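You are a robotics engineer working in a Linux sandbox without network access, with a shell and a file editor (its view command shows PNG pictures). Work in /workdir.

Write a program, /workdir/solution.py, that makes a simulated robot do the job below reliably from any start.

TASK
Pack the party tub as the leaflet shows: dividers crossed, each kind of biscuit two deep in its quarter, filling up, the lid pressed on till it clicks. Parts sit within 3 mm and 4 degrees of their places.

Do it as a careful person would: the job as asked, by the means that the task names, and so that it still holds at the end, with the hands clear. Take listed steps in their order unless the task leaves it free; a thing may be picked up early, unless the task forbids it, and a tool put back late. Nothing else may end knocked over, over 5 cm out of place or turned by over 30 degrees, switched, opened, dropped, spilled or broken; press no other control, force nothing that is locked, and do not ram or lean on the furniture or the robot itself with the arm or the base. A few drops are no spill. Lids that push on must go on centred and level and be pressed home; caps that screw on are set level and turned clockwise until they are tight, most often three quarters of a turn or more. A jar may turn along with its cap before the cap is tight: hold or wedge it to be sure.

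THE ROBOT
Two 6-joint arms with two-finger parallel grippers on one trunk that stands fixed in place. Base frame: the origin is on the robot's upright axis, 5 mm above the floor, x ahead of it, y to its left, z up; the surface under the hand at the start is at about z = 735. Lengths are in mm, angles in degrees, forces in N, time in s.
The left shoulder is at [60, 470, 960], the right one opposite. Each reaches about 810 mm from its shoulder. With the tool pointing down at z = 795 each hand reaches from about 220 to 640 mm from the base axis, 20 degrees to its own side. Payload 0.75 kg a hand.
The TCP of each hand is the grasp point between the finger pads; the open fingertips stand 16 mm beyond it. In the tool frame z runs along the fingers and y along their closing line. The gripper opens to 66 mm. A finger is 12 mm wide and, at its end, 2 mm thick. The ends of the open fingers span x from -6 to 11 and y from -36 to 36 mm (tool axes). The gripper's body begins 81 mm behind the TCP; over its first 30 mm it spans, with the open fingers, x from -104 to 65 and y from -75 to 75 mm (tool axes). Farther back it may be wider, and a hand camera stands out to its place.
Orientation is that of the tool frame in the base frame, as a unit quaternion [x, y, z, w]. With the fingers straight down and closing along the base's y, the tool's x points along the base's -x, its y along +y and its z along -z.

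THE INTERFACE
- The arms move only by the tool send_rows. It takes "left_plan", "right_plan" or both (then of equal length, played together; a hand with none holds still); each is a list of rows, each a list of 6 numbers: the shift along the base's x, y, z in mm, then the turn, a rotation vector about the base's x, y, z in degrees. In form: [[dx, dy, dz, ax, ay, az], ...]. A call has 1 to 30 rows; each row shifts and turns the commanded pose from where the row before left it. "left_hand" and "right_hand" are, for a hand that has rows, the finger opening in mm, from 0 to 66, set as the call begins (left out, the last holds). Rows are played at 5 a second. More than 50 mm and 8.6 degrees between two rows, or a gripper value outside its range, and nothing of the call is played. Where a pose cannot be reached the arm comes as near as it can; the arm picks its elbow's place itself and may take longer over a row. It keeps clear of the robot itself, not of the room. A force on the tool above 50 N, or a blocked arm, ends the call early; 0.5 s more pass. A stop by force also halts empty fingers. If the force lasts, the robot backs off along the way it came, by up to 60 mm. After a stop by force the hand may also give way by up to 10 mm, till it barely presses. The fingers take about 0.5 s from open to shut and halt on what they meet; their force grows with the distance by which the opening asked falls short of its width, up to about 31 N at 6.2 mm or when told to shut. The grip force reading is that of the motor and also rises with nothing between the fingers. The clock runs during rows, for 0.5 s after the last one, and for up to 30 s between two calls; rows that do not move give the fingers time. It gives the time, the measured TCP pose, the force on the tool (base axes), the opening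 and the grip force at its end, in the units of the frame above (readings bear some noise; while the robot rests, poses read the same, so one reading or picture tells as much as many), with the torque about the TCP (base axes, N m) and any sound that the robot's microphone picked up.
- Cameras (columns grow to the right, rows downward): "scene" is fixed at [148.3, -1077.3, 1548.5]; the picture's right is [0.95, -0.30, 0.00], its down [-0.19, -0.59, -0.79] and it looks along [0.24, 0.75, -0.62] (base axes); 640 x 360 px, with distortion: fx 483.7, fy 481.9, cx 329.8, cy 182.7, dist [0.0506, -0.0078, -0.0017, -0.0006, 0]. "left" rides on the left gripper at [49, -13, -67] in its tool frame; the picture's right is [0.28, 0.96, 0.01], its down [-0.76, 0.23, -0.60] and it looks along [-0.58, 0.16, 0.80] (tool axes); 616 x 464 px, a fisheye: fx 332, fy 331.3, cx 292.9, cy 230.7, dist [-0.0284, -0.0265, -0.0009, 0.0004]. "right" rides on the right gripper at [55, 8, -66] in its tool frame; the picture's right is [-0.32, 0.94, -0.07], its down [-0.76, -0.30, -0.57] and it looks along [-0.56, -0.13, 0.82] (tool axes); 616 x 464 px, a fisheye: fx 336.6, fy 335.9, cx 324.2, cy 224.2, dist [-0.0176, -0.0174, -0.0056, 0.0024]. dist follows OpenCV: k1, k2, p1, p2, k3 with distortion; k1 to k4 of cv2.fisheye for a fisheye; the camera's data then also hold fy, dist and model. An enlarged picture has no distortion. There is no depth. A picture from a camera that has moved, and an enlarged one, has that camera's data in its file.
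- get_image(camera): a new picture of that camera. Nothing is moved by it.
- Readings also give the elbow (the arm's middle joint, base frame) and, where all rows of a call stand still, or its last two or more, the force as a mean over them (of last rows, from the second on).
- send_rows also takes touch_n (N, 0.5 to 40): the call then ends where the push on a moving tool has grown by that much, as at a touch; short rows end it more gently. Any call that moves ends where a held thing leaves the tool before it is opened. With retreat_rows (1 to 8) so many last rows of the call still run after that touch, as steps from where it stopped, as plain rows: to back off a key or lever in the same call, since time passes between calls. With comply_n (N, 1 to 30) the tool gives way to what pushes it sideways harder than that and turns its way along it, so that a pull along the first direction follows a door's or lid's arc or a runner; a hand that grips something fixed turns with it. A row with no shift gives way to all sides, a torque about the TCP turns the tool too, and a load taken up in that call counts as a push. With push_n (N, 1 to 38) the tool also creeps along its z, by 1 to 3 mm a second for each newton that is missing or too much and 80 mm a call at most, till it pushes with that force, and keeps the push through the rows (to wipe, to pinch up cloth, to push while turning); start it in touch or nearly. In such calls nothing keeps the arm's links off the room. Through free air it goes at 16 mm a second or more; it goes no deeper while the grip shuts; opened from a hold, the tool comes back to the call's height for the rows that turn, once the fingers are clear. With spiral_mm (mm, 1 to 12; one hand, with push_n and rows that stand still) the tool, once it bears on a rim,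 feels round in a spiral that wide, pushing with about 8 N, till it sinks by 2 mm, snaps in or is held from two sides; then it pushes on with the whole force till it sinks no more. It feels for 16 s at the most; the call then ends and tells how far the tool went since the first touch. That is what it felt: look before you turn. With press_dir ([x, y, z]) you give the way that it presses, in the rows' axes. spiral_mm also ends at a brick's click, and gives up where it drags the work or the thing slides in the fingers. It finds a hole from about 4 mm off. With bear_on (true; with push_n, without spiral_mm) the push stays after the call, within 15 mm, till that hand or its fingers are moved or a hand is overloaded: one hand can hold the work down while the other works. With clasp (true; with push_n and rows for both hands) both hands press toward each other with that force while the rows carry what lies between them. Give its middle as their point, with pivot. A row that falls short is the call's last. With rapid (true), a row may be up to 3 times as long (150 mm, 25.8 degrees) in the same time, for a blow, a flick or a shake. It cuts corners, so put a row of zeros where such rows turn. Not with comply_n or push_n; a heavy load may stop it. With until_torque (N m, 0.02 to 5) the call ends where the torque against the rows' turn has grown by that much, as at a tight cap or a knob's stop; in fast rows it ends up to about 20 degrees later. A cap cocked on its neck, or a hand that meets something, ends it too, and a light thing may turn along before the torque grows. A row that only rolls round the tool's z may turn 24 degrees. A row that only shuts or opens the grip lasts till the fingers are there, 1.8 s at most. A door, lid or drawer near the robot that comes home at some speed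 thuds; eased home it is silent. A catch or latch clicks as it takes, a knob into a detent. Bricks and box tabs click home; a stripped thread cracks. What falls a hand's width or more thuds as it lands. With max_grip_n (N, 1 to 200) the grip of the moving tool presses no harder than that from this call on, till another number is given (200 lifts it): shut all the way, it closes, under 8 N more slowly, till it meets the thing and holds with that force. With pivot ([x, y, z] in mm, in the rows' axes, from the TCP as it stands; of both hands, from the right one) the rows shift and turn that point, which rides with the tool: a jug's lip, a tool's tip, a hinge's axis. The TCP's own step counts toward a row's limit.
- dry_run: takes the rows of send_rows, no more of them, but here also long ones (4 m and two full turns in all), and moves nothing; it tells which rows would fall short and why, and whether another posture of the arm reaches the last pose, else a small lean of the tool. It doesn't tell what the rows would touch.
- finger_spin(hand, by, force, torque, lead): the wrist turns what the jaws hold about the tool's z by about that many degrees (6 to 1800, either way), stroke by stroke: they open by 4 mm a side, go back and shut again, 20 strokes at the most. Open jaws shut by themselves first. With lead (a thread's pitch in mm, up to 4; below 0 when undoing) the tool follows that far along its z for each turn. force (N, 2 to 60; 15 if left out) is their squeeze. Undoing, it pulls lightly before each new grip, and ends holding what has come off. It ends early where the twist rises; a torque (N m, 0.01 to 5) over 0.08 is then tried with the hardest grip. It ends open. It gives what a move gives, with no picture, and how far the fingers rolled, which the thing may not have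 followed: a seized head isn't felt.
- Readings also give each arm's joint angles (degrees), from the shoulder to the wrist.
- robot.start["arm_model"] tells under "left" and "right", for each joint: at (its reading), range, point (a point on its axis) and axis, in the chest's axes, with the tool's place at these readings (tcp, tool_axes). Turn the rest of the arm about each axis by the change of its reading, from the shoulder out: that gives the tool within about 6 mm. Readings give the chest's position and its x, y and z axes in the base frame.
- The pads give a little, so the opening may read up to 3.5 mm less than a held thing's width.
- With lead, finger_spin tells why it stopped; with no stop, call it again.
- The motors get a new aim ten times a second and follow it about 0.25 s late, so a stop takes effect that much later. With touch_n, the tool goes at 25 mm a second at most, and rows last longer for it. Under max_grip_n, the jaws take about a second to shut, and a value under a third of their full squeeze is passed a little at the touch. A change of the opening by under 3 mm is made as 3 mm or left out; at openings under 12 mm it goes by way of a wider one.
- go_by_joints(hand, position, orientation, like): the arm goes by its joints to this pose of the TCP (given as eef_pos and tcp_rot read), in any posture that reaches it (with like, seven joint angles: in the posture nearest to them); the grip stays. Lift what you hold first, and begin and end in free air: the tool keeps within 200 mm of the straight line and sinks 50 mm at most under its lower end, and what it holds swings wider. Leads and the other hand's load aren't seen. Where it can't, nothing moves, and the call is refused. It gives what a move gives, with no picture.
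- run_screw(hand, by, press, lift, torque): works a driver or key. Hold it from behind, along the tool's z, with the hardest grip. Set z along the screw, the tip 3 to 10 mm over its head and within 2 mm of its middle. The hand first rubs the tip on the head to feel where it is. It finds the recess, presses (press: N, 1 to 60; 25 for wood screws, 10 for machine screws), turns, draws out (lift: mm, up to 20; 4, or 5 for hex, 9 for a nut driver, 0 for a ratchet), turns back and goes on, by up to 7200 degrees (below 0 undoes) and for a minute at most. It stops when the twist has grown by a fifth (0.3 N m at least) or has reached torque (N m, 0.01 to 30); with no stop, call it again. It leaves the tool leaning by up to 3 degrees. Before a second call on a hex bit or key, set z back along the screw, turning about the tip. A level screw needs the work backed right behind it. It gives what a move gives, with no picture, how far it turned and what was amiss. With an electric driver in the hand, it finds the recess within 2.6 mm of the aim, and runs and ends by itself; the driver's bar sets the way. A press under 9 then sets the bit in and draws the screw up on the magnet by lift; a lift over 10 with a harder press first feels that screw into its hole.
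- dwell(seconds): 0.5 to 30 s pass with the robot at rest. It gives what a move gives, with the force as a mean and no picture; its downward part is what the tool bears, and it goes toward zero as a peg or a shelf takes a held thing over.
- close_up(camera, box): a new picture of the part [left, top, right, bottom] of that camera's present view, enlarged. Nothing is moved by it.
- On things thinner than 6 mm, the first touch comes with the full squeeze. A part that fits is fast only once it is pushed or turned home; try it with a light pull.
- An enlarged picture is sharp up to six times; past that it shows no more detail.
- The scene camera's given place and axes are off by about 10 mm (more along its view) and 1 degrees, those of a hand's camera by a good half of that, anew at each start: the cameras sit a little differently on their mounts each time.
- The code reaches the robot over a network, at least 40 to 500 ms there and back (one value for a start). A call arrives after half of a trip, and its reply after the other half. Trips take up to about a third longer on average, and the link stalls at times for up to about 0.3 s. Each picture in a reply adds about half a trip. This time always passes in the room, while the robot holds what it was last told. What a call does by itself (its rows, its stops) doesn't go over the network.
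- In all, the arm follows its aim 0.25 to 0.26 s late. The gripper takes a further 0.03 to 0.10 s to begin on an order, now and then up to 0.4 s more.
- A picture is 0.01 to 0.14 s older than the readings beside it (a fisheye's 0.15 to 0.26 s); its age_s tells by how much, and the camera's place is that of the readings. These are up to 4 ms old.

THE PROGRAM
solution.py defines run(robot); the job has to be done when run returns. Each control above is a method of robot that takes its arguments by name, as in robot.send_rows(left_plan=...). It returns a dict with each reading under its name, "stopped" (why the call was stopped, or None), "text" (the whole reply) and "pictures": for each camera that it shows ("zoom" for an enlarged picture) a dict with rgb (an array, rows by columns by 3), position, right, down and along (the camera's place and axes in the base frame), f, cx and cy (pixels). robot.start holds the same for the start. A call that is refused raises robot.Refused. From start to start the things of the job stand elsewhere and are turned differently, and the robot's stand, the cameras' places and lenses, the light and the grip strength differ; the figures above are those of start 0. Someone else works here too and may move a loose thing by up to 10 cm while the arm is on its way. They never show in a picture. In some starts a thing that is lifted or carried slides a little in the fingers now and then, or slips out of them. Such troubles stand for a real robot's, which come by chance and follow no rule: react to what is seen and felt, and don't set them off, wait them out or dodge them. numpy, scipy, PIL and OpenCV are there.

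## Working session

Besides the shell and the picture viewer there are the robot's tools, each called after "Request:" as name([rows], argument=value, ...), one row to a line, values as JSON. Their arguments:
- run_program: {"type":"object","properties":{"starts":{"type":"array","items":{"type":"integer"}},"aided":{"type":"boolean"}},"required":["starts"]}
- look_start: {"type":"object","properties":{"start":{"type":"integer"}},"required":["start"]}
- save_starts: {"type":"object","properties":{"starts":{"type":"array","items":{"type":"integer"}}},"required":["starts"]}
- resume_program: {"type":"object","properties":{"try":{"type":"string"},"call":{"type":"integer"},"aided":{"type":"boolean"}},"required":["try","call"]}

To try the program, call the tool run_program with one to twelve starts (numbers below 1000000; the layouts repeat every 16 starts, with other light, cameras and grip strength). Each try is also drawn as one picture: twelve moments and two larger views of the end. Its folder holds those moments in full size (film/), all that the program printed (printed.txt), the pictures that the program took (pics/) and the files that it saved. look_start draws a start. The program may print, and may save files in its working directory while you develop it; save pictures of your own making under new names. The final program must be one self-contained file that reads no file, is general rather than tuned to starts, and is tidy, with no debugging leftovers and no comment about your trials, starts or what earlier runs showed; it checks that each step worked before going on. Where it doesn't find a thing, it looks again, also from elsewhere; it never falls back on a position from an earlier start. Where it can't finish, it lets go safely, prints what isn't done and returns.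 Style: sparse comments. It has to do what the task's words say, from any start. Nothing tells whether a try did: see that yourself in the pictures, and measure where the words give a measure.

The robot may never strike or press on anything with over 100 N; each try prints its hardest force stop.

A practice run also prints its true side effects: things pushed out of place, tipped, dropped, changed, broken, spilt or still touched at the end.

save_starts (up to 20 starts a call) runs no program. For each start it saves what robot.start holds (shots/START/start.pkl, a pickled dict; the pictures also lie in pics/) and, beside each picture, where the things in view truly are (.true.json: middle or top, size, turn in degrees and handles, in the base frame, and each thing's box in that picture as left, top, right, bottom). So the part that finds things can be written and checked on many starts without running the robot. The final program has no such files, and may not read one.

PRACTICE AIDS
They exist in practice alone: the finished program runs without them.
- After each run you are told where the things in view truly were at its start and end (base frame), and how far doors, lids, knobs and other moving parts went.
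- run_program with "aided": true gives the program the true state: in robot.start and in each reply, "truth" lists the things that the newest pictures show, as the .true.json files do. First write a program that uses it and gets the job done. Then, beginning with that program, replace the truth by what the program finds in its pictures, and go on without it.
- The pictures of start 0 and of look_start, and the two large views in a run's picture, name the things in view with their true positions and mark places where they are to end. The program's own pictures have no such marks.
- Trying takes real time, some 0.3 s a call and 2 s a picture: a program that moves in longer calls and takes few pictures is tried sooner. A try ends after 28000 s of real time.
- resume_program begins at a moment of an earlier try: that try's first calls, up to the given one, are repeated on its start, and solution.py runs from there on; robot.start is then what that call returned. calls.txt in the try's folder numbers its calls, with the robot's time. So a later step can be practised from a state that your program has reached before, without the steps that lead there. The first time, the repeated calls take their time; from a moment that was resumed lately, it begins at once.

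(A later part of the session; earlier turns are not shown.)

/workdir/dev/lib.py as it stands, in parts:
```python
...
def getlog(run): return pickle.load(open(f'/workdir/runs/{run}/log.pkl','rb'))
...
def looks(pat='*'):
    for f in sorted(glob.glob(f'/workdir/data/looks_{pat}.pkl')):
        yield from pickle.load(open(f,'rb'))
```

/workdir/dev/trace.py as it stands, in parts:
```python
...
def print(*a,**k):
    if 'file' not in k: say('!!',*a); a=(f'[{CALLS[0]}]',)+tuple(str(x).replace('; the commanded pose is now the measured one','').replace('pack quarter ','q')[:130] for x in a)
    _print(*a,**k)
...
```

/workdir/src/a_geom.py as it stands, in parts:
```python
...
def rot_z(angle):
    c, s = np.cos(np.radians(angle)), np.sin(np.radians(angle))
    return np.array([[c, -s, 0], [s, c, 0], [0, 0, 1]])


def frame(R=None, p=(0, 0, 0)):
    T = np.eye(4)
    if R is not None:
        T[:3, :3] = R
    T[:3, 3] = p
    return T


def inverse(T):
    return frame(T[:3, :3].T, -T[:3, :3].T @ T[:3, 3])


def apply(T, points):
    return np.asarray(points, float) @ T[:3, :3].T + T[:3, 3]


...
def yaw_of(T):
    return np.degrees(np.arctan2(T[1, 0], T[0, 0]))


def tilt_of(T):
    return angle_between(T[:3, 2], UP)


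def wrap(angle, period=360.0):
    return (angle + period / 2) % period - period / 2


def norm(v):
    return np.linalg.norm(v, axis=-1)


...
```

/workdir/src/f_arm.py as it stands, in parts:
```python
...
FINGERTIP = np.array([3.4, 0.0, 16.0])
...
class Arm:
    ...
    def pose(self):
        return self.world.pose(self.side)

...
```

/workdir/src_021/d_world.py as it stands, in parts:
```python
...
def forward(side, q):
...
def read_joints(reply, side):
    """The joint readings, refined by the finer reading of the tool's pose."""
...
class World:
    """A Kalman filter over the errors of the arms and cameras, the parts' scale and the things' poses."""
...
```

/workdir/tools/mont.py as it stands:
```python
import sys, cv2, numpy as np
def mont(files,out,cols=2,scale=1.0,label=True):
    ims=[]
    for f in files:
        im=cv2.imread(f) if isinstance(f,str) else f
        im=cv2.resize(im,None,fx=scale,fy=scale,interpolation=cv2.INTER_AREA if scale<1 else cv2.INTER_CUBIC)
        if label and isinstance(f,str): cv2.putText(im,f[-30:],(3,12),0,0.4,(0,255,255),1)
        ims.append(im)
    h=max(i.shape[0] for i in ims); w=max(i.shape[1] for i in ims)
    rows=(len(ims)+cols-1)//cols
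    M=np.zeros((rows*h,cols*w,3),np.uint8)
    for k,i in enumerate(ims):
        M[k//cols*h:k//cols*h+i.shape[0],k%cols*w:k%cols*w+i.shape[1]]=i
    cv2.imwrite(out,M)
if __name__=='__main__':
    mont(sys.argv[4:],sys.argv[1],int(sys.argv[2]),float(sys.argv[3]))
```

```bash
cd /workdir && cat dev/trace.py && cat dev/lib.py && cat tools/views.py && python3 - <<'E'
import sys; sys.path.insert(0,'/workdir/dev')
from lib import *
L=getlog('022_start35')
for n in range(66,96):
    a,k,r=L[n]
    if a=='send_rows':
        P=forward('right',read_joints(r,'right')); print(n,'tips',apply(P,FINGERTIP).round(1), 'q',read_joints(r,'right').round(1))
    elif 'truth' in r:
        print(n,[(t['name'][-7:],t['centre'],t['yaw'],t['tilt']) for t in r['truth'] if t['name'] in('tub divider','party tub')])
E
```

```text
# ======== development tracing (never part of the final file)
import pickle, os, time, traceback
np.set_printoptions(precision=1, suppress=True, linewidth=200, floatmode='fixed')
LOG=[]; TXT=open('trace.txt','w'); CALLS=[0]; TRUTH={}
def say(*a): print(f'[{CALLS[0]}]',*a,file=TXT,flush=True)
class Spy:
    def __init__(s,r):
        s._r=r; s.start=r.start; s.Refused=r.Refused; LOG.append(('start',{},r.start)); TRUTH['now']=TRUTH['start']=r.start.get('truth')
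    def __getattr__(s,n):
        def f(**k):
            r=getattr(s._r,n)(**k); CALLS[0]+=1
            q=dict(r)
            if q.get('pictures'): q['pictures']={c:{a:(cv2.imencode('.png',b)[1] if a=='rgb' else b) for a,b in p.items()} for c,p in r['pictures'].items()}
            LOG.append((n,k,q))
            if r.get('truth'): TRUTH['now']=r['truth']
            if r.get('stopped'): say('STOPPED',r['stopped'])
            for a in r:
                if 'sound' in a or 'hear' in a: say('SOUND',a,r[a])
            return r
        return f
VIEWS=[]
_v0=View.__init__
def _v(s,p,c):
    _v0(s,p,c); s.call=CALLS[0]; s.im=np.ascontiguousarray(np.clip(s.rgb[...,::-1]*200,0,255).astype(np.uint8)); VIEWS.append((s.call,c,s.im)); cv2.putText(s.im,f'{s.call}',(5,s.im.shape[0]-8),0,.8,(0,255,255),2)
View.__init__=_v
def _dots(im,uv,col,r=1):
    for u in np.reshape(uv,(-1,2)):
        if abs(u).max()<3000: cv2.circle(im,tuple(int(round(a*8)) for a in u),int(r*8),col,-1,cv2.LINE_AA,3)
_f0=World.fit
QUIET=[0]
def _show(view,name,f):
    say(f'   fit {view.camera[:5]} {name} n{f.count}/{f.seen.sum()} share {f.share:.2f} surprise {f.surprise:.1f}')
    if name!='trial': uv=view.project(apply(f.pose,f.points)); _dots(view.im,uv[f.seen],(0,0,255)); _dots(view.im,uv[f.matched],(255,0,255))
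def _f(s,view,name,shape,start=None,reach=None):
    f=_f0(s,view,name,shape,start,reach)
    if not QUIET[0]: _show(view,name,f)
    return f
World.fit=_f
_a0=World.accept
def _a(s,view,name,f):
    if QUIET[0]==2: return _a0(s,view,name,f)
    h=view.camera.split()[0]; h=h if h in SHOULDERS else 'right'
    b=s.pose(name,h); _a0(s,view,name,f); uv=view.project(apply(f.pose,f.points)); _dots(view.im,uv[f.seen],(0,0,255)); _dots(view.im,uv[f.matched],(0,255,0))
    say(f'      accept {name}: change in {h} frame',difference(s.pose(name,h),b),f'k {s.scale:.3f}')
World.accept=_a
_g0=Arm.go
def _g(s,*p,**k):
    n=CALLS[0]; _g0(s,*p,**k)
    if k.get('within'): say(f'   go {s.side} calls {CALLS[0]-n} err',difference(s.pose,p[-1]),'F',s.reply.get(s.side+'_mean force'))
Arm.go=_g
_p0=Arm.grip
def _p(s,*a,**k):
    o=_p0(s,*a,**k); say('   grip',a,k,'->',o,s.reply[s.side+'_grip_force']); return o
Arm.grip=_p
def _wrap(cls,n,show=False):
    f=getattr(cls,n)
    def g(s,*a,**k):
        if not show: say('==',n,*[getattr(x,'side',x) for x in a if isinstance(x,(str,int,Arm))])
        r=f(s,*a,**k)
        if show: say('  ',n,'->',r)
        return r
    setattr(cls,n,g)
for _n in dir(Job):
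    if _n.split('_')[0] in('survey','read','locate','find','take','fit','pass','pack','set','press','recover','hover','pick','check','nudge','draw','turn','stand','inspect','free','look','round','deliver','fetch','sort','drag','put','note','close'): _wrap(Job,_n)
for _n in('read_leaflet','identify_divider','notice_biscuits'): _wrap(Eyes,_n,True)
def _wf(n):
    f=globals()[n]
    def g(*a,**k):
        r=f(*a,**k); say('  ',n,'->',str(r).replace('np.float64','').replace('np.int64','').replace('np.float32','')); return r
    globals()[n]=g
_wf('slot_scores'); _wf('drawn_order')
def tell():
    T=TRUTH['now']
    tub=[t for t in T or [] if t['name']=='party tub']
    if not tub: return ''
    tub=tub[0]; k=tub['size'][0]/160; yaw=wrap(tub['yaw'],90); out=[]
    for t in T:
        p=(np.array(t['centre'])-tub['centre'])@rot_z(yaw); z=t['foot_top_z'][0]-tub['foot_top_z'][0]
        if abs(p[:2]).max()<90 and t['name'].endswith(' biscuit'): out.append(f"{t['name'][:2]} z{z:.0f} {p[:2]-np.sign(p[:2])*39.4*k} t{t['tilt']}")
    return '; '.join(out)
_l0=Job.look_into_tub
def _l(s,*a,**k):
    r=_l0(s,*a,**k); say('   TUB est','; '.join(f"{st[-1][:2]} {s.world.pose(st[-1],'tub')[:2,3]-q*s.world.scale}{'' if st[-1] in r else '?'}" for st,q in zip(s.stacks,QUARTERS) if st),'| true',tell()); return r
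Job.look_into_tub=_l
_c0=Job.close_on
def _c(s,arm,name,*a,**k):
    say('   close_on',name,'tips in thing',apply(inverse(s.world.pose(name)),arm.tips),f'pitch {180-tilt_of(arm.pose):.0f}'); _c0(s,arm,name,*a,**k)
Job.close_on=_c
_e0=Job.lid_is_square
def _e(s):
    ok=_e0(s); T={t['name']:t for t in TRUTH['now'] or []}; r=difference(s.world.pose("lid"), s.lid_seat(s.flip))
    say('   LID est',ok,r,'| true',*([np.subtract(T['tub lid']['centre'],T['party tub']['centre'])-[0,0,32.1*s.world.scale],wrap(T['tub lid']['yaw']-T['party tub']['yaw'],90),T['tub lid']['tilt']] if 'tub lid' in T and 'party tub' in T else [])); return ok
Job.lid_is_square=_e
_i0=Job.inspect_stray
def _i(s,name,known,point):
    r=_i0(s,name,known,point); T=TRUTH['now'] or []; tub=[t for t in T if t['name']=='party tub']; B=inverse(s.world.pose('tub'))
    tr=(lambda c:(np.array(c)-[*tub[0]['centre'][:2],tub[0]['foot_top_z'][0]])@rot_z(wrap(tub[0]['yaw'],90))) if tub else lambda c:apply(B,c)
    e=apply(B,s.place(name,BISCUIT_MIDDLE) if r else point); t=min([t for t in T if t['name'].startswith(name[:4])],key=lambda t:norm(tr(t['centre'])-e),default=None)
    say('   STRAY',name[:4],r,e,f'tilt {tilt_of(s.world.pose(name)):.0f}' if r else '','| true',*([tr(t['centre']),t['tilt']] if t else [])); return r
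Job.inspect_stray=_i
_s0=Eyes.fit_stray
def _s(s,views,kind,*a):
    QUIET[0]=2; T=_s0(s,views,kind,*a); QUIET[0]=0
    if T is not None:
        for v in views:
            for P,c in((ring(20.65,0,24),(255,0,0)),(np.r_[ring(20.65,12,24),ring(9,12,10)],(255,255,0))): _dots(v.im,v.project(apply(inverse(s.world.pose(v.camera))@T,P*s.world.scale)),c)
    return T
Eyes.fit_stray=_s
_h0=Eyes.track_held
def _h(s,view,arm):
    QUIET[0]=1; r=_h0(s,view,arm); QUIET[0]=0; say('   held',arm.held,r,'slide',s.world[arm.side+' grip']); return r
Eyes.track_held=_h
_t0=Eyes.track_tub
def _t(s,*a):
    QUIET[0]=1; r=_t0(s,*a); QUIET[0]=0; return r
Eyes.track_tub=_t
_b0=Eyes.believe
def _b(s,view,name,f,*a):
    if QUIET[0]: _show(view,name,f)
    return _b0(s,view,name,f,*a)
Eyes.believe=_b
_print=print
def print(*a,**k):
    if 'file' not in k: say('!!',*a); a=(f'[{CALLS[0]}]',)+tuple(str(x).replace('; the commanded pose is now the measured one','').replace('pack quarter ','q')[:130] for x in a)
    _print(*a,**k)
_run=run
def run(robot):
    try: _run(Spy(robot))
    except Exception: traceback.print_exc(); say(traceback.format_exc())
    pickle.dump(LOG,open('log.pkl','wb'))
    pickle.dump([(n,c,cv2.imencode('.jpg',im,[1,92])[1]) for n,c,im in VIEWS],open('views.pkl','wb'))
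import sys,os,glob,json,pickle
sys.path.insert(0,'/workdir/tools'); sys.path.insert(0,'/workdir/dev')
from mont import mont
for _f in sorted(glob.glob('/workdir/src/*.py')): exec(compile(open(_f).read(),_f,'exec'))
np.set_printoptions(precision=2,suppress=True,linewidth=200,floatmode='fixed',sign=' ')
def picfiles(run): return sorted(glob.glob(f'{run}/pics/*.png'),key=lambda f:(int(f.split('/')[-1].split('_')[0]),f))
def loadf(f): p=json.load(open(f[:-3]+'json')); p['rgb']=cv2.imread(f)[...,::-1]; return p
def load(run,n): return loadf(picfiles(run)[3+n])
def pics(run):
    L=[e for e in pickle.load(open(run+'/log.pkl','rb')) if e[0]=='pic']
    return [dict(i=i,cam=e[2],tag=e[3],r=e[5]) for i,e in enumerate(L)]
RUNS=sorted(glob.glob('/workdir/runs/009_*'))
def show(v): return np.ascontiguousarray(np.clip(v.rgb[...,::-1]*200,0,255).astype(np.uint8))
def dots(im,uv,col,r=1):
    for u in np.reshape(uv,(-1,2)):
        if abs(u).max()<3000: cv2.circle(im,tuple(int(round(a*8)) for a in u),int(r*8),col,-1,cv2.LINE_AA,3)
    return im
def drawfit(im,v,f):
    uv=v.project(apply(f.pose,f.points)); dots(im,uv[f.matched],(0,255,0)); dots(im,uv[f.seen&~f.matched],(0,0,255)); dots(im,uv[~f.seen],(255,0,0)); return im
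def logpic(L,n,cam=None):
    P=L[n][2]['pictures']; p=dict(P[cam] if cam else list(P.values())[0])
    if p['rgb'].ndim<3: p['rgb']=cv2.imdecode(p['rgb'],1)
    return p
def getlog(run): return pickle.load(open(f'/workdir/runs/{run}/log.pkl','rb'))
class FakeArm:
    def __init__(s,side,o,h=None): s.side,s.opening,s.held=side,o,h
def revive(d):
    import copy
    w=World.__new__(World); w.__dict__.update(copy.deepcopy(d['world']))
    e=Eyes.__new__(Eyes); e.world=w; e.arms={k:FakeArm(k,o,d['held'] if k==d['side'] else None) for k,o in d['opening'].items()}; e.things={'tub':TUB}; e.loose={}; e.as_laid_out=False; e.serial=itertools.count(100)
    p=dict(list(d['pic'].values())[0]); p['rgb']=cv2.imdecode(p['rgb'],1)
    return w,e,e.mask(View(p,d['side']))
def looks(pat='*'):
    for f in sorted(glob.glob(f'/workdir/data/looks_{pat}.pkl')):
        yield from pickle.load(open(f,'rb'))
# views.py run cols scale calls...   (no calls: list)
import sys,pickle,cv2; sys.path.insert(0,'/workdir/tools')
from mont import mont
V=pickle.load(open(f'/workdir/runs/{sys.argv[1]}/views.pkl','rb'))
if len(sys.argv)<3: print(' '.join(f'{n}{c[0]}' for n,c,_ in V))
else: mont([cv2.imdecode(b,1) for a in sys.argv[4:] for n,c,b in V if n==int(a)],'/workdir/view/a.png',int(sys.argv[2]),float(sys.argv[3]))
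66 tips [ 647.90 -483.00  768.90] q [ -1.60  59.70  44.90   1.60  72.50 -44.90]
67 tips [ 648.40 -481.90  771.10] q [ -1.60  59.20  45.40   1.90  72.10 -44.90]
68 tips [ 646.40 -481.30  771.40] q [ -1.60  59.20  45.40   2.10  72.70 -44.90]
69 [('rty tub', [487.0, -114.0, 769.0], -84.0, 0), ('divider', [487.0, -113.0, 767.0], -84.0, 0), ('divider', [663.0, -468.0, 771.0], -136.0, 180)]
70 tips [ 646.80 -482.50  772.00] q [ -1.70  58.80  46.00   2.00  72.10 -45.10]
71 tips [ 646.70 -482.80  772.10] q [ -1.70  58.80  46.00   1.90  72.10 -45.10]
72 [('rty tub', [487.0, -114.0, 769.0], -84.0, 0), ('divider', [487.0, -113.0, 767.0], -84.0, 0), ('divider', [664.0, -468.0, 771.0], -137.0, 180)]
73 tips [ 647.00 -483.20  797.20] q [ -1.70  57.30  44.10   1.80  75.70 -45.10]
74 tips [ 645.90 -483.50  851.30] q [ -1.70  53.70  40.70   1.70  82.40 -44.50]
75 tips [ 466.10 -116.30  820.40] q [42.60 42.50 68.00 -4.80 66.00 38.70]
76 tips [ 466.30 -114.10  825.20] q [42.60 42.50 67.10 -4.50 66.90 39.00]
77 [('rty tub', [487.0, -114.0, 769.0], -84.0, 0), ('divider', [487.0, -113.0, 767.0], -84.0, 0), ('divider', [488.0, -113.0, 823.0], -174.0, 180)]
78 tips [ 470.70 -114.00  824.80] q [42.10 44.10 64.20 -3.60 69.20 37.50]
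79 [('rty tub', [487.0, -114.0, 769.0], -84.0, 0), ('divider', [487.0, -113.0, 767.0], -84.0, 0), ('divider', [492.0, -113.0, 822.0], -174.0, 178)]
80 tips [ 470.60 -109.90  817.80] q [42.50 46.10 61.70 -4.10 70.90 52.40]
81 tips [ 472.00 -109.70  809.00] q [42.50 47.00 61.80 -4.40 69.90 52.60]
82 tips [ 471.80 -109.30  807.50] q [42.60 47.10 61.90 -4.40 69.60 52.70]
83 tips [ 471.50 -109.80  806.30] q [42.50 47.10 62.20 -4.40 69.30 52.50]
84 tips [ 469.70 -113.50  805.50] q [42.20 46.10 64.30 -3.80 67.80 38.30]
85 [('rty tub', [487.0, -113.0, 769.0], -84.0, 0), ('divider', [487.0, -113.0, 767.0], -84.0, 0), ('divider', [492.0, -112.0, 805.0], -174.0, 177)]
86 tips [ 469.80 -113.40  805.20] q [41.00 50.30 56.20 -0.60 76.30 35.60]
87 tips [ 469.70 -114.00  804.30] q [40.90 50.40 56.20 -0.30 76.40 35.30]
88 tips [ 469.50 -113.60  791.40] q [40.90 51.30 57.00 -0.30 74.50 35.30]
89 tips [ 469.60 -114.30  780.80] q [40.90 52.30 57.20 -0.30 73.50 35.30]
90 tips [ 471.60 -112.30  780.50] q [40.90 52.30 57.20 -0.20 72.80 35.30]
91 tips [ 471.70 -112.20  780.50] q [40.90 52.30 57.20 -0.20 72.70 35.30]
92 tips [ 470.70 -114.00  834.10] q [40.80 48.20 54.50 -0.30 79.90 35.60]
93 tips [ 499.20 -180.00  864.10] q [ 29.60  41.40  61.90   8.60  79.40  79.20]
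94 [('rty tub', [491.0, -111.0, 769.0], -84.0, 0), ('divider', [492.0, -112.0, 767.0], -84.0, 0), ('divider', [515.0, -199.0, 867.0], 129.0, 171)]
95 tips [ 465.20 -120.00  816.80] q [  37.30   70.30   17.10    8.80  110.20   34.50]
```

```bash
cd /workdir && python3 tools/views.py 022_start35 2 1.0 72 77 79 85 && cat src/c_shapes.py src/b_view.py
```

```text
# ---------------------------------------------------------------- shapes
# Sizes are those of a tub 160 mm wide; the scale of the set at hand is estimated from the pictures.
# Each shape has its origin in the middle of its foot and gives the outline seen from an eye.

TUB_HALF, TUB_FOOT_HALF, TUB_HEIGHT, TUB_FLOOR = 80.0, 75.1, 46.8, 3.3
DIVIDER_HALF, DIVIDER_HEIGHT = 76.15, 34.0
LID_HALF, LID_PANE_HALF, LID_RIM, LID_SEAT = 80.9, 68.85, 9.8, 39.6
KNOB_TOP = 31.9
KNOB = np.r_[ring(16.2, 10.5, 16), ring(11.8, KNOB_TOP, 16)]
BISCUIT_RADIUS, BISCUIT_HEIGHT, FILLING_RADIUS = 20.65, 12.0, 8.95
BOARD_TOP, TRAY_FLOOR = 8.0, 3.6
BISCUIT_MIDDLE = BISCUIT_HEIGHT / 2 * UP
# the lowest corners of the gripper's body and camera, in the tool's frame
HAND_CORNERS = np.array([[x, side * y, z] for side in (-1, 1) for x, y, z in (
    (-106, 35, -79), (-70, 35, -79), (-35, 77, -79), (35, 77, -79), (72, 32, -56), (24, 55, -31), (-24, 55, -31))])
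SIDES = [rot_z(90 * i) for i in range(4)]


def box(xs, ys, zs):
    """Points along the long (x) edges of a box."""
    return np.array(list(itertools.product(np.linspace(*xs, 5), ys, zs)), float)


def tub_shape(eye):
    pieces = []
    for R in SIDES:
        x, _, z = eye @ R
        band = abs(TUB_FOOT_HALF + (x - TUB_FOOT_HALF) * TUB_HEIGHT / z - TUB_HALF)
        if x < TUB_HALF or band > 5:
            down = [TUB_FOOT_HALF - TUB_HALF, 0, -TUB_HEIGHT]
            pieces.append(line([TUB_HALF, -70, TUB_HEIGHT], [TUB_HALF, 70, TUB_HEIGHT], unit(np.array(down)), 10) @ R.T)
            if band > 5:
                pieces.append(line([TUB_FOOT_HALF, -66, 1.7], [TUB_FOOT_HALF, 66, 1.7], -unit(np.array(down)), 8) @ R.T)
    return [("tint", np.concatenate(pieces), 0.3)]


def divider_shape(eye, slot, channel):
    """slot is 1 for the divider slotted from above, -1 for the other, 0 for the long edges alone."""
    h, end, face = DIVIDER_HEIGHT, DIVIDER_HALF, np.copysign(1.5, eye[1])
    slant = abs(eye[1]) / np.hypot(eye[1], eye[2])
    count, roughness = (7, 0.25) if eye[2] > 130 else (14, 0.15)
    edges, ends, cut = [], [], []
    for s in (-1, 1):
        low = 0 if abs(eye[1]) > 1.5 else h
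        edges.append(line([5 * s, -face, h], [(end - 4) * s, -face, h], [0, face, 0], count))
        edges.append(line([5 * s, face, low], [(end - 6) * s, face, low], [0, -face, 0], count))
        if channel == "any" and slant > 0.11:
            edges.append(line([5 * s, face, h], [(end - 4) * s, face, h], [0, face, 0], count))
        if eye[0] * s < end:
            ends += 2 * [line([end * s, -1, h], [end * s, 1, h], [-s, 0, 0], 1)]
        if slant > 0.12:
            ends.append(line([end * s, face, h / 2], [end * s, face, h - 3], [-s, 0, 0], 2))
        if slant > 0.06:
            cut.append(line([1.7 * s, face, 17 + slot], [1.7 * s, face, 17 + 13 * slot], [s, 0, 0], 3))
        if slot > 0 and eye[0] * s > -0.1 * eye[2]:
            x, z = (3.4, h) if eye[0] * s > 0.42 * (eye[2] - h) else (1.7, h - 4)
            cut += 2 * [line([x * s, -1.2, z], [x * s, 1.2, z], [s, 0, 0], 1)]
        elif slot > 0:
            cut.append(line([1.7 * s, -face, 24], [1.7 * s, -face, 30], [s, 0, 0], 2))
    marks = [("any", np.concatenate(pieces), rough) for pieces, rough in ((ends, 0.4), (cut, 0.12)) if pieces and slot]
    return [(channel, np.concatenate(edges), roughness)] + marks


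def round_outline(points, eye):
    """Pieces along the silhouette of a convex body."""
    middle = points.mean(0)
    return np.concatenate([line(points[i], points[j], 0.1 * (middle - (points[i] + points[j]) / 2), 1)
                           for i, j in silhouette(points, eye)])


def lid_shape(eye):
    pieces = []
    for R in SIDES:
        x = (eye @ R)[0]
        if x < LID_HALF:
            pieces.append(line([LID_HALF, -72, 9.3], [LID_HALF, 72, 9.3], [-1, 0, 0], 10) @ R.T)
        pieces.append(line([LID_PANE_HALF, -64, 10.1], [LID_PANE_HALF, 64, 10.1], [1, 0, 0], 10) @ R.T)
    return [("red", np.concatenate(pieces), 0.2), ("red", round_outline(KNOB, eye), 0.35)]


def biscuit_shape(eye, girth, channel):
    body = np.r_[ring(BISCUIT_RADIUS * girth, 1.0, 24), ring(BISCUIT_RADIUS * girth, 8.8, 24)]
    outline = [(channel, round_outline(body, eye), 0.7)]
    if unit(eye)[2] > 0.45:
        outline.append(("any", round_outline(ring(FILLING_RADIUS * girth, 9.5, 16), eye), 0.35))
    return outline


def finger_corners(opening, side, length=40.0):
    """The tapered end of a finger, in the tool's frame."""
    return np.array([[x + dx * h, side * (opening / 2 + y + (dy + twist * front) * h), 16 - h]
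                     for h in (0, length)
                     for front, (x, dx) in enumerate(((-1.47, -0.36), (8.38, 0.2)))
                     for y, dy, twist in ((-0.05, 0.101, 0.01), (1.95, 0.425, 0.016))])


def knuckle_corners(opening, side):
    return np.array([[x, side * (opening / 2 + y), z]
                     for half, inner, outer, z in ((16, 4, 18, -22), (20, 4, 32, -29), (24, 6, 34, -44))
                     for x in (-half, half) for y in (inner, outer)])


def finger_points(opening):
    """Points along the edges of both fingers and across their tips."""
    tips, roots = np.moveaxis([finger_corners(opening, side, 54).reshape(2, 4, 3) for side in (-1, 1)], 1, 0)
    return np.r_[np.linspace(tips, roots, 37).reshape(-1, 3), np.linspace(tips[:, :2], tips[:, 2:], 5).reshape(-1, 3)]


def finger_shape(eye, opening):
    pieces = []
    for side in (-1, 1):
        corners = finger_corners(opening, side)
        for i, j in silhouette(corners, eye):
            a, b = corners[i], corners[j]
            if min(i, j) < 4 and norm(b - a) > 4:
                pieces.append(line(a + unit(b - a), b - unit(b - a), 0.2 * (corners.mean(0) - (a + b) / 2),
                                   8 if norm(b - a) > 20 else 3))
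    return [("dark", np.concatenate(pieces), 0.03)]
# ---------------------------------------------------------------- pictures

def given_pose(picture):
    u, _, vt = np.linalg.svd(np.c_[picture["right"], picture["down"], picture["along"]])
    return frame(u @ vt, picture["position"])


class View:
    """A picture, its lens, and colour channels in which a wanted edge is a step of about 1."""

    def __init__(self, picture, camera):
        self.camera = camera + " camera"
        self.focal = np.array([picture["f"], picture.get("fy", picture["f"])], float)
        self.centre = np.array([picture["cx"], picture["cy"]], float)
        self.fisheye = picture.get("model") == "fisheye"
        self.dist = picture.get("dist")

        rgb = cv2.GaussianBlur(np.asarray(picture["rgb"], np.float32), (0, 0), 0.7) + 4
        some = rgb[::4, ::4].reshape(-1, 3)
        paleness = some.min(1) * (some.max(1) < 245)
        some = some[paleness >= np.percentile(paleness, 72)]
        self.rgb = rgb / np.median(some, 0)
        self.size = np.array(rgb.shape[1::-1])
        self.hidden = np.zeros(rgb.shape[:2], np.float32)
        r, g, b = cv2.split(self.rgb)
        light = (r + g + b) / 3
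        self.channels = {
            "light": light / 0.4,
            "dark": -light / 0.4,
            "shine": np.log(light) / 0.2,
            "tint": np.clip(np.log((b + g) / (2 * r)), -0.12, 0.12) / 0.03,
            "red": (r + b - 2 * g) / (light + 0.03),
            "pale": -(r - b) / (r + b + 0.03) / 0.25,
            "colour": np.sqrt(((r - g) ** 2 + (g - b) ** 2 + (b - r) ** 2) / 2) / (light + 0.05) / 0.35,
        }
        murky = (light < 0.3) | (self.channels["colour"] > 0.6)
        self.murky = cv2.dilate(murky.astype(np.float32), np.ones((5, 5), np.uint8))

    def project(self, points):
        """Pixels of points in the camera's frame."""
        x, y, z = np.moveaxis(np.asarray(points, float), -1, 0)
        d = self.dist
        if self.fisheye:
            r = np.hypot(x, y) + 1e-9
            t = np.arctan2(r, z)
            t2 = np.minimum(t, 1.2) ** 2
            gain = t * (1 + t2 * (d[0] + t2 * (d[1] + t2 * (d[2] + t2 * d[3])))) / r
            x, y = x * gain, y * gain
        else:
            x, y = x / np.maximum(z, 1.0), y / np.maximum(z, 1.0)
            if d is not None:
                r2 = np.minimum(x * x + y * y, 2.0)
                gain = 1 + r2 * (d[0] + r2 * (d[1] + r2 * d[4]))
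                x, y = (x * gain + 2 * d[2] * x * y + d[3] * (r2 + 2 * x * x),
                        y * gain + d[2] * (r2 + 2 * y * y) + 2 * d[3] * x * y)
        return np.stack([x, y], -1) * self.focal + self.centre

    def cover(self, channel):
        return self.hidden + self.murky if channel == "tint" else self.hidden

    def patch(self, points, margin):
        """A mask of the convex outline of these camera-frame points."""
        mask = np.zeros_like(self.hidden)
        if points[:, 2].min() > 5:
            hull = cv2.convexHull(np.clip(self.project(points), -5000, 5000).astype(np.int32))
            cv2.fillConvexPoly(mask, hull, 1.0)
            cv2.polylines(mask, [hull], True, 1.0, 2 * margin)
        return mask


def sample(image, pixels):
    """Values of the image at these pixels, NaN outside it."""
    grid = np.clip(pixels, -9, 9999).reshape(len(pixels), -1, 2).astype(np.float32)
    values = cv2.remap(image, grid, None, cv2.INTER_LINEAR, borderMode=cv2.BORDER_CONSTANT,
                       borderValue=(np.nan,) * 3)
    return values.reshape(pixels.shape[:-1] + image.shape[2:])


# ---------------------------------------------------------------- fitting outlines
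# An outline is a list of (channel, pieces, roughness in mm). A piece of edge is three points:
# its middle, its end, and a point on the side where the channel is higher.

def line(start, end, side, count):
    start, end = np.asarray(start, float), np.asarray(end, float)
    middle = start + (np.arange(count)[:, None] + 0.5) / count * (end - start)
    return np.stack([middle, middle + (end - start) / (2 * count), middle + side], 1)


def ring(radius, z, count):
    angle = np.arange(count) * 2 * np.pi / count
    return np.c_[radius * np.cos(angle), radius * np.sin(angle), np.full(count, z)]


def silhouette(points, eye):
    """Index pairs of the edges that bound the convex hull of the points as seen from the eye."""
    rays = unit(points - eye)
    ahead = unit(rays.mean(0))
    across = unit(np.cross(ahead, np.eye(3)[np.argmin(abs(ahead))]))
    flat = np.c_[rays @ across, rays @ np.cross(ahead, across)] / np.maximum(rays @ ahead, 0.05)[:, None]
    order = cv2.convexHull(flat.astype(np.float32), returnPoints=False).ravel()
    return list(zip(order, np.roll(order, -1)))


def edge_normals(pixels):
    normal = unit((pixels[:, 1] - pixels[:, 0])[:, ::-1] * [1, -1])
    return normal * np.where(((pixels[:, 2] - pixels[:, 0]) * normal).sum(1) < 0, -1, 1)[:, None]


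def find_edges(view, channel, pieces, reach):
    """Searches across each piece (camera frame) for its step: pixels, normals, seen and found flags."""
    pixels = view.project(pieces)
    along, normal = pixels[:, 1] - pixels[:, 0], edge_normals(pixels)
    offsets = np.arange(-np.ceil(reach) - 3, np.ceil(reach) + 3.1, 0.5)
    grid = (pixels[:, 0, None, None] + offsets[None, :, None, None] * normal[:, None, None]
            + np.linspace(-1, 1, 9)[None, None, :, None] * along[:, None, None])
    blocked = ndimage.maximum_filter1d(~(sample(view.cover(channel), grid).max(2) < 0.5), 7, axis=1)
    colours = np.nan_to_num(sample(view.rgb, grid).mean(2))
    slopes = 7 * ndimage.gaussian_filter1d(colours, 2.0, order=1, axis=1, mode="nearest")
    steps = norm(slopes) / 0.2
    if channel != "any":
        profile = np.nan_to_num(sample(view.channels[channel], grid).mean(2))
        # a divider is pale like the table, and a biscuit may lie on another of its kind
        steps = np.maximum(7 * ndimage.gaussian_filter1d(profile, 2.4, order=1, axis=1, mode="nearest"),
                           0.6 * np.tanh(steps) * (channel in ("pale", "kind")))

    def peak(strength, weight):
        crest = (strength >= np.roll(strength, 1, 1)) & (strength >= np.roll(strength, -1, 1))
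        score = strength * weight * crest * ~blocked * (abs(offsets) <= reach + 0.5)
        best = np.clip(score.argmax(1), 5, len(offsets) - 6)
        low, top, high = (strength[rows, best + i] for i in (-1, 0, 1))
        fine = np.clip(0.25 * (low - high) / np.minimum(low - 2 * top + high, -1e-9), -0.5, 0.5)
        return best, offsets[best] + fine, top * (score[rows, best] > 0)

    rows = np.arange(len(pieces))
    best, offset, height = peak(steps, np.exp(-0.5 * (offsets / reach) ** 2))
    if channel != "tint":
        # colour ratios put a blurred edge too far into its darker side
        contrast = colours[rows, best + 5] - colours[rows, best - 5]
        _, exact, sharp = peak((slopes * contrast[:, None]).sum(2), abs(offsets - offset[:, None]) <= 2)
        offset = np.where(sharp > 0.01, exact, offset)
    seen = ~blocked[:, len(offsets) // 2]
    return pixels[:, 0] + offset[:, None] * normal, normal, seen, seen & (height > 0.25)


class Fit:
    """The pose, in the camera's frame, that lays a shape's outline on the picture's edges."""

    def __init__(self, view, shape, start, expected, spread, reach):
        stiffness = np.linalg.inv(spread)
        self.pose = start
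        while True:
            outline = shape(inverse(self.pose)[:3, 3])
            points = np.concatenate([pieces[:, 0] for _, pieces, _ in outline])
            roughness = np.concatenate([np.full(len(pieces), rough) for _, pieces, rough in outline])
            placed = apply(self.pose, points)
            moves = np.stack([view.project(placed + 0.1 * e) - view.project(placed) for e in np.eye(3)], 2) * 10
            inside = (abs(view.project(placed) / view.size - 0.5) < 0.5).all(1)
            per_mm = np.median(np.sqrt((moves[inside] ** 2).sum((1, 2)) / 2)) if inside.any() else 1.0
            search = np.clip(reach * per_mm, 2.0, 40.0)
            edges = [find_edges(view, c, apply(self.pose, p), search) for c, p, _ in outline]
            pixels, normals, seen, found = (np.concatenate(column) for column in zip(*edges))
            gradient = np.einsum("ni,nij->nj", normals, moves)
            noise = np.hypot(0.35, roughness * norm(gradient))
            jacobian = np.c_[gradient, np.radians(np.cross(placed - self.pose[:3, 3], gradient))]
            # neighbouring pieces share their errors
            weight = found / noise ** 2 * min(1.0, 24 / max(found.sum(), 1))
            for _ in range(5):
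                miss = ((view.project(apply(self.pose, points)) - pixels) * normals).sum(1) * found
                robust = weight / (1 + (miss / np.maximum(1.5 * noise, search / 4)) ** 2)
                self.information = jacobian.T @ (jacobian * robust[:, None])
                self.pull = jacobian.T @ (robust * miss)
                step = -np.linalg.solve(self.information + stiffness,
                                        self.pull + stiffness @ difference(self.pose, expected))
                self.pose = nudged(self.pose, step)
                self.pull += self.information @ step
            if reach < 0.8:
                break
            reach *= 0.65
        self.points, self.seen = points, seen
        self.matched = found & (abs(miss) < 2.5 * noise)
        self.count = int(self.matched.sum())
        self.support = float((found / (1 + (miss / (1.5 * noise)) ** 2)).sum())
        self.share = self.count / max(seen.sum(), 1)
        away = difference(self.pose, expected)
        self.surprise = float(np.sqrt(away @ stiffness @ away))
```

View /workdir/view/a.png

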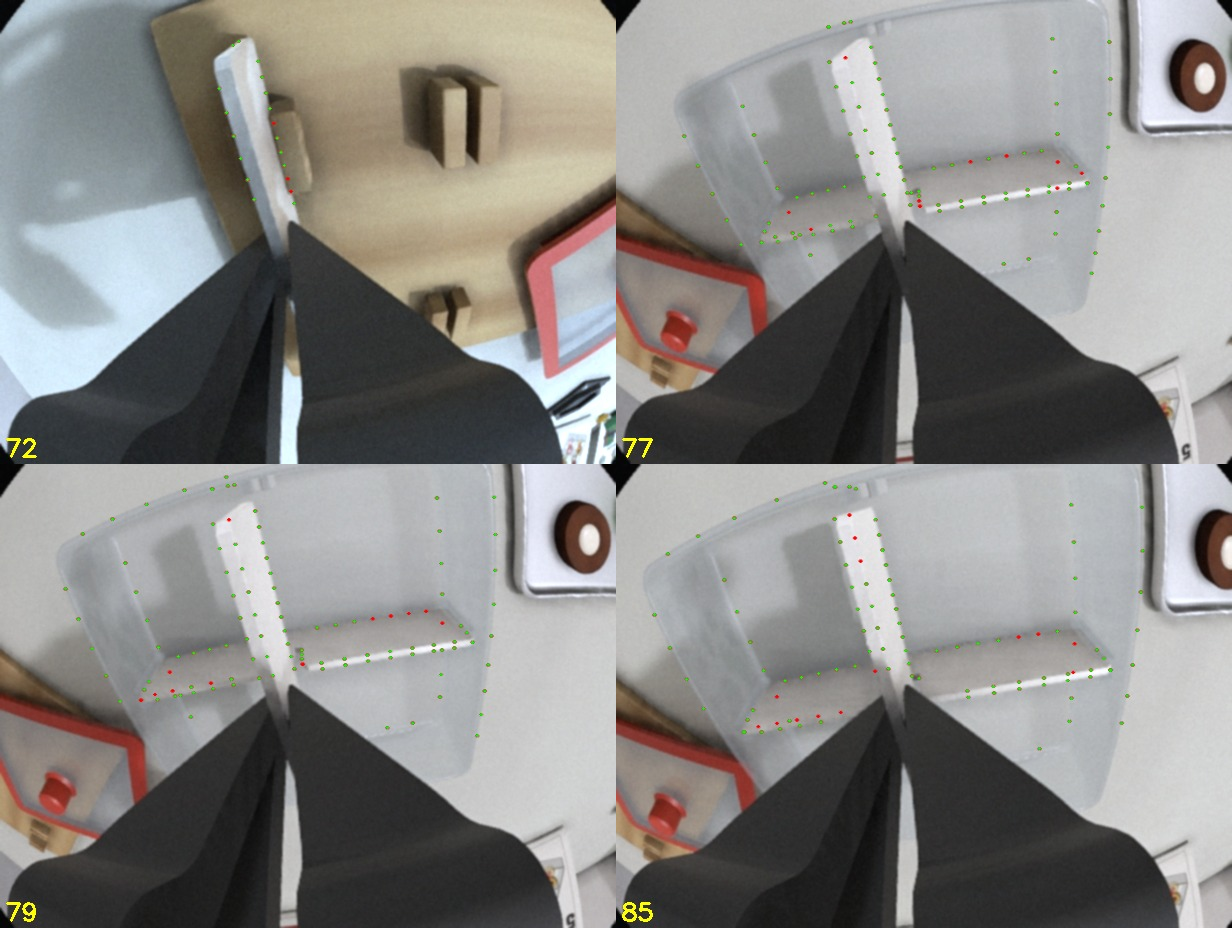

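```bash
cd /workdir && cat dev/dump_held.py dev/replay.py tools/resume.py; ls data | head -50; cat src/d_world.py
```

```text
# dump_held.py RUN : world state + picture at every look with a thing in hand, or into the tub
import sys,copy; sys.path.insert(0,'/workdir/dev')
from replay import *
run=sys.argv[1]; G=module(run); R=Robot(run); out=[]
l0=G['Eyes'].look
def look(s,cam,*a):
    v=l0(s,cam,*a); arm=s.arms[cam]; w=s.world
    if 'tub' in s.things:
        out.append(dict(run=run,n=R.n,side=cam,held=arm.held,opening={k:a.opening for k,a in s.arms.items()},world=copy.deepcopy(w.__dict__),pic=R.L[R.n][2]['pictures'],truth=R.L[R.n][2].get('truth'),caller=sys._getframe(1).f_code.co_name,contents=J[0].contents() if hasattr(J[0],'contents') else []))
    return v
G['Eyes'].look=look
J=[]; i0=G['Job'].__init__
def init(s,r): J.append(s); i0(s,r)
G['Job'].__init__=init; G['print']=lambda *a:None
try: G['run'](R)
except Out as e: print(run,e)
pickle.dump(out,open(f'/workdir/data/looks_{run}.pkl','wb')); print(run,len(out))
# replays a logged run through that run's own solution.py (without the trace part)
import sys,pickle,cv2,numpy as np
np.set_printoptions(precision=1,suppress=True,linewidth=200,floatmode='fixed',sign=' ')
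class Out(BaseException): pass
class Robot:
    class Refused(Exception): pass
    def __init__(s,run):
        s.L=pickle.load(open(f'/workdir/runs/{run}/log.pkl','rb')); s.start=s.L[0][2]; s.n=0; s.truth=s.start.get('truth')
    def __getattr__(s,name):
        def f(**k):
            s.n+=1
            if s.n>=len(s.L) or s.L[s.n][0]!=name: raise Out(f'diverged at {s.n}')
            r=dict(s.L[s.n][2])
            if r.get('pictures'):
                r['pictures']={c:{a:(cv2.imdecode(b,1) if a=='rgb' else b) for a,b in p.items()} for c,p in r['pictures'].items()}
                new=r.get('truth') or []; s.truth=new+[t for t in s.truth or [] if t['name'] not in {u['name'] for u in new}]
            return r
        return f
def module(run,edit=lambda s:s):
    G={'__name__':'sol'}; exec(compile(edit(open(f'/workdir/runs/{run}/solution.py').read().split('# ======== development')[0]),'sol','exec'),G); return G
def true_in_tub(T,kind,guess):
    tub=[t for t in T if t['name']=='party tub'][0]; a=np.radians((tub['yaw']+45)%90-45); R=np.array([[np.cos(a),-np.sin(a)],[np.sin(a),np.cos(a)]])
    P=[np.r_[(np.array(t['centre'][:2])-tub['centre'][:2])@R,t['centre'][2]-tub['foot_top_z'][0]] for t in T if t['name'].startswith(kind)]
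    return min(P,key=lambda p:np.linalg.norm(p-guess))
import sys,base64,zlib; sys.path.insert(0,'/workdir/dev')
from replay import *
run,call=sys.argv[1],int(sys.argv[2]); G=module(run); R=Robot(run); R.L=R.L[:call+1]; J=[]; i0=G['Job'].__init__
def init(s,r): J.append(s); i0(s,r)
G['Job'].__init__=init; G['print']=lambda *a:None
try: G['run'](R)
except Out: pass
j=J[0]; assert R.n==call+1,R.n
S=dict(world=j.world.__dict__,arms={k:{a:b for a,b in arm.__dict__.items() if a not in('robot','world','reply')} for k,arm in j.arms.items()},
  job={a:b for a,b in j.__dict__.items() if a not in('world','arms','left','right','eyes')},loose=j.eyes.loose,things=list(j.eyes.things),serial=next(j.eyes.serial))
open('/workdir/dev/state.py','w').write(f'''
import pickle,base64,zlib
STATE={base64.b64encode(zlib.compress(pickle.dumps(S)))!r}
def restore(robot):
    S=pickle.loads(zlib.decompress(base64.b64decode(STATE)))
    robot.start=dict(robot.dwell(seconds=0.5),pictures={{c:robot.get_image(camera=c)['pictures'][c] for c in('scene','left','right')}})
    j=Job(robot); j.world.__dict__.update(S['world']); j.__dict__.update(S['job'])
    for k,a in S['arms'].items(): j.arms[k].__dict__.update(a)
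    e=j.eyes; e.loose=set(S['loose']); e.serial=itertools.count(S['serial']); e.as_laid_out=False
    for n in S['things']: e.things[n]=TUB if n=='tub' else LID if n=='lid' else divider(SLOTS[n],'any' if n in j.fitted or n==j.right.held else 'pale') if n in SLOTS else biscuit(n.split()[0])
    return j
''')
print(S['job']['stacks'],S['loose'],[a['held'] for a in S['arms'].values()])
colours.npy
held_div.pkl
held_lid.pkl
looks_014_start0.pkl
looks_014_start1.pkl
looks_014_start2.pkl
looks_014_start3.pkl
looks_017_start0.pkl
looks_017_start3.pkl
looks_017_start4.pkl
looks_017_start5.pkl
looks_017_start6.pkl
looks_017_start7.pkl
looks_018_start10.pkl
looks_018_start11.pkl
looks_018_start13.pkl
looks_018_start14.pkl
looks_018_start8.pkl
looks_018_start9.pkl
looks_021_start34.pkl
looks_021_start47.pkl
place_021_start32.pkl
place_021_start33.pkl
place_021_start34.pkl
place_021_start35.pkl
place_021_start36.pkl
place_021_start37.pkl
place_021_start38.pkl
place_021_start39.pkl
place_021_start42.pkl
place_021_start44.pkl
place_021_start45.pkl
place_021_start47.pkl
# ---------------------------------------------------------------- kinematics

SHOULDERS = {"left": np.array([60.0, 470.0, 960.0]), "right": np.array([60.0, -470.0, 960.0])}
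JOINT_SIGNS = {"left": np.array([-1, 1, 1, -1, 1, -1]), "right": np.ones(6)}
UPPER_ARM, FOREARM, HAND = np.array([59.55, 0.0, 300.0]), 300.0, 199.8


def forward(side, q):
    R = rot_z(q[0]) @ rot_y(q[1])
    p = SHOULDERS[side] + R @ UPPER_ARM
    R = R @ rot_y(q[2])
    p = p + R[:, 2] * FOREARM
    R = R @ rot_z(q[3]) @ rot_y(q[4]) @ rot_z(q[5])
    return frame(R, p + R[:, 2] * HAND)


def wrist_of(side, T):
    return T[:3, 3] - HAND * T[:3, 2] - SHOULDERS[side]


def backward(side, T):
    """Joint angles, elbow up, for a tool pose."""
    wrist, upper = wrist_of(side, T), norm(UPPER_ARM)
    crank = np.arctan2(UPPER_ARM[0], UPPER_ARM[2])
    bend = np.arccos(np.clip((wrist @ wrist - upper ** 2 - FOREARM ** 2) / (2 * upper * FOREARM), -1, 1))
    lean = np.arctan2(norm(wrist[:2]), wrist[2]) - np.arctan2(FOREARM * np.sin(bend), upper + FOREARM * np.cos(bend))
    arm = np.degrees([np.arctan2(wrist[1], wrist[0]), lean - crank, bend + crank])
    M = (rot_z(arm[0]) @ rot_y(arm[1] + arm[2])).T @ T[:3, :3]
    hand = [np.arctan2(M[1, 2], M[0, 2]), np.arccos(np.clip(M[2, 2], -1, 1)), np.arctan2(M[2, 1], -M[2, 0])]
    return np.r_[arm, np.degrees(hand)]


def read_joints(reply, side):
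    """The joint readings, refined by the finer reading of the tool's pose."""
    q = np.delete(np.array(reply[side + "_joint angles"], float), 2) * JOINT_SIGNS[side]
    pose = forward(side, q)
    read = frame(Rotation.from_quat(reply[side + "_tcp_rot"]).as_matrix(), reply[side + "_eef_pos"])
    weight = np.repeat([0.5, 0.85], 3)
    jacobian = np.array([difference(forward(side, q + 0.01 * e), pose) * weight / 0.01 for e in np.eye(6)])
    return q + np.linalg.solve(jacobian @ jacobian.T + np.eye(6), jacobian @ (difference(read, pose) * weight))


# ---------------------------------------------------------------- where things are

def spread(across, up, tilt, turn):
    return np.array([across, across, up, tilt, tilt, turn], float)


ARM_WANDER = spread(1.1, 1.0, 0.3, 0.2)


class World:
    """A Kalman filter over the errors of the arms and cameras, the parts' scale and the things' poses."""

    def __init__(self, start):
        self.mean, self.cov, self.slots, self.links = np.zeros(0), np.zeros((0, 0)), {}, {}
        self.joints = {side: read_joints(start, side) for side in SHOULDERS}
        self.declare("scale", [0.05])
        self.link("table", None, frame(p=(0, 0, 738)), spread(0, 10, 0.1, 0))
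        self.link("scene camera", None, given_pose(start["pictures"]["scene"]), spread(12, 12, 1, 1))
        for side in SHOULDERS:
            self.declare(side + " joints", [1.2, 1.5, 1.5, 2.5, 2.5, 2.5, 4, 4, 4])
            self.declare(side, ARM_WANDER)
            mount = inverse(forward(side, self.joints[side])) @ given_pose(start["pictures"][side])
            self.link(side + " camera", side, mount, spread(6, 6, 0.45, 0.45))

    def __getitem__(self, name):
        return self.mean[self.slots[name]]

    def declare(self, name, deviations):
        """Starts a block of the state afresh, at zero."""
        if name not in self.slots:
            self.slots[name] = np.arange(len(deviations)) + len(self.mean)
            self.mean = np.pad(self.mean, (0, len(deviations)))
            self.cov = np.pad(self.cov, (0, len(deviations)))
        self.fade(name, 0.0, deviations)

    def fade(self, name, keep, deviations):
        slot = self.slots[name]
        self.mean[slot] *= keep
        self.cov[slot] *= keep
        self.cov[:, slot] *= keep
        self.cov[slot, slot] += np.square(deviations)

    def link(self, name, parent, anchor, deviations):
        self.links[name] = parent, anchor
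        self.declare(name, deviations)

    def moved(self, side, joints):
        keep = np.exp(-norm(joints - self.joints[side]) / 60)
        self.fade(side, keep, ARM_WANDER * np.sqrt(1 - keep ** 2))
        self.joints[side] = joints

    @property
    def scale(self):
        return 1 + self["scale"][0]

    def pose(self, name, seen_from=None):
        if seen_from is not None:
            return inverse(self.pose(seen_from)) @ self.pose(name)
        if name is None:
            return np.eye(4)
        if name in SHOULDERS:
            error = self[name + " joints"]
            return nudged(shifted(forward(name, self.joints[name] + error[:6]), error[6:]), self[name])
        parent, anchor = self.links[name]
        return self.pose(parent) @ nudged(anchor, self[name])

    def joints_for(self, side, T):
        """The readings at which the tool truly has this pose."""
        error = self[side + " joints"]
        return backward(side, shifted(nudged(T, -self[side]), -error[6:])) - error[:6]

    def chain(self, name):
        if name in SHOULDERS:
            return [name, name + " joints"]
        return [] if name is None else [name] + self.chain(self.links[name][0])

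    def expect(self, name, seen_from):
        """A relative pose, shrunk to the shapes' size, and its derivative by the state."""
        def relative():
            T = self.pose(name, seen_from)
            return T if name in SHOULDERS else frame(T[:3, :3], T[:3, 3] / self.scale)

        pose, jacobian = relative(), np.zeros((6, len(self.mean)))
        for block in {"scale"} | (set(self.chain(name)) ^ set(self.chain(seen_from))):
            for i in self.slots[block]:
                self.mean[i] += 1e-4
                jacobian[:, i] = difference(relative(), pose) / 1e-4
                self.mean[i] -= 1e-4
        return pose, jacobian

    def doubt(self, name, seen_from):
        """Standard deviations of a relative pose."""
        _, jacobian = self.expect(name, seen_from)
        return np.sqrt(np.diag(jacobian @ self.cov @ jacobian.T))

    def fit(self, view, name, shape, start=None, reach=None):
        expected, jacobian = self.expect(name, view.camera)
        cov = jacobian @ self.cov @ jacobian.T + np.diag(np.square(spread(0.1, 0.1, 0.03, 0.03)))
        if reach is None:
            reach = np.clip(2.5 * np.sqrt(cov[0, 0] + cov[1, 1]), 2.0, 12.0)
        return Fit(view, shape, expected if start is None else start, expected, cov, reach)

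    def accept(self, view, name, fit):
        expected, jacobian = self.expect(name, view.camera)
        cross = self.cov @ jacobian.T
        gain = cross @ np.linalg.inv(np.eye(6) + fit.information @ jacobian @ cross)
        self.mean -= gain @ (fit.information @ difference(expected, fit.pose) + fit.pull)
        self.cov -= gain @ fit.information @ cross.T
        self.cov = (self.cov + self.cov.T) / 2
```

```bash
cd /workdir && export OMP_NUM_THREADS=1 OPENBLAS_NUM_THREADS=1 && time (echo 021_start32 021_start33 021_start35 021_start36 021_start37 021_start38 021_start39 021_start42 021_start44 021_start45 022_start34 022_start35 | xargs -n1 -P2 python3 dev/dump_held.py)
cat > dev/s1.py <<'E'
# true in-hand pose of held things (from truth, gauge by the tub) vs estimate
import sys; sys.path.insert(0,'/workdir/dev')
from lib import *
np.set_printoptions(precision=1)
last=None
for d in looks(sys.argv[1]):
    h=d['held']
    if not h or not d['truth'] or sys.argv[2] not in h: continue
    w=World.__new__(World); w.__dict__.update(d['world']); s=d['side']
    tub=[t for t in d['truth'] if t['name']=='party tub']
    if not tub or d['caller']!='watch': continue
    tub=tub[0]; Tt=frame(rot_z(wrap(tub['yaw']-yaw_of(w.pose('tub')),90)+yaw_of(w.pose('tub'))),[*tub['centre'][:2],tub['foot_top_z'][0]])
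    G=w.pose('tub')@inverse(Tt); mid=np.array([0,0,17 if 'div' in h else 6 if 'bisc' in h else 16])*w.scale
    e=apply(w.pose(h),mid); nm='tub divider' if 'div' in h else 'tub lid' if h=='lid' else h.split()[0]
    t=min([t for t in d['truth'] if t['name'].startswith(nm)],key=lambda t:norm(apply(G,np.array(t['centre']))-e))
    sl=w[s+' grip'].copy() if s+' grip' in w.slots else np.zeros(6)
    if s+' grip' in w.slots: w.mean=w.mean.copy(); w.mean[w.slots[s+' grip']]=0
    e0=apply(w.pose(h),mid); R=w.pose(s)[:3,:3]; tt=min(t['tilt'],180-t['tilt']); off=(apply(G,np.array(t['centre']))-e0)@R
    if norm(off)>float(sys.argv[3]) or abs(tt-tilt_of(w.pose(h)))>1.6 or norm(sl)>1:
        print(d['run'][:3],d['run'][9:],d['n'],h[:5],'true-unslid',off,'tilt true',tt,f'unslid {tilt_of(w.pose(h)):.1f}','est slide before',sl[[0,2,4]])
E
python3 dev/s1.py '02*' divider 3
```

```text
021_start33 35
021_start32 43
021_start35 122
021_start36 108
021_start37 88
021_start38 78
021_start42 78
021_start39 83
021_start44 93
021_start45 94
022_start35 26
022_start34 77
021 33 39 lower true-unslid [ 4.0 -1.4 -1.0] tilt true 1 unslid 0.2 est slide before [ 0.0 -0.0  0.0]
021 34 43 lower true-unslid [ 0.8 -0.8  3.8] tilt true 5 unslid 0.3 est slide before [ 0.0 -0.0  0.1]
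021 34 45 lower true-unslid [ 0.2 -0.1  2.6] tilt true 1 unslid 5.0 est slide before [ 0.3  1.0 -5.1]
021 34 52 lower true-unslid [ 0.2 -0.4  3.3] tilt true 1 unslid 5.3 est slide before [ 0.3  1.1 -5.1]
022 34 45 lower true-unslid [ 0.6 -0.7  5.0] tilt true 1 unslid 0.2 est slide before [ 0.0 -0.0  0.0]
022 34 47 lower true-unslid [ 1.6 -0.2  3.7] tilt true 1 unslid 2.6 est slide before [ 0.5  3.4 -2.6]
022 34 52 lower true-unslid [ 1.1 -0.1  4.0] tilt true 1 unslid 2.1 est slide before [ 0.5  3.7 -2.1]
022 34 83 upper true-unslid [-1.7  0.2  5.8] tilt true 7 unslid 0.3 est slide before [ 0.0 -0.0  0.0]
022 34 87 upper true-unslid [-1.4  0.7  5.0] tilt true 2 unslid 8.3 est slide before [ 0.3  1.7 -8.4]
022 34 93 upper true-unslid [-1.6  0.1  6.0] tilt true 2 unslid 8.4 est slide before [ 0.2  2.2 -8.0]
022 35 79 upper true-unslid [-0.9  0.1 -0.0] tilt true 2 unslid 1.4 est slide before [ 4.2 -0.4 -1.5]
022 35 85 upper true-unslid [-2.0 -0.1 -3.0] tilt true 3 unslid 1.8 est slide before [ 4.5 -0.6 -1.9]
real	5m45.917s
user	7m46.154s
sys	0m4.306s
```

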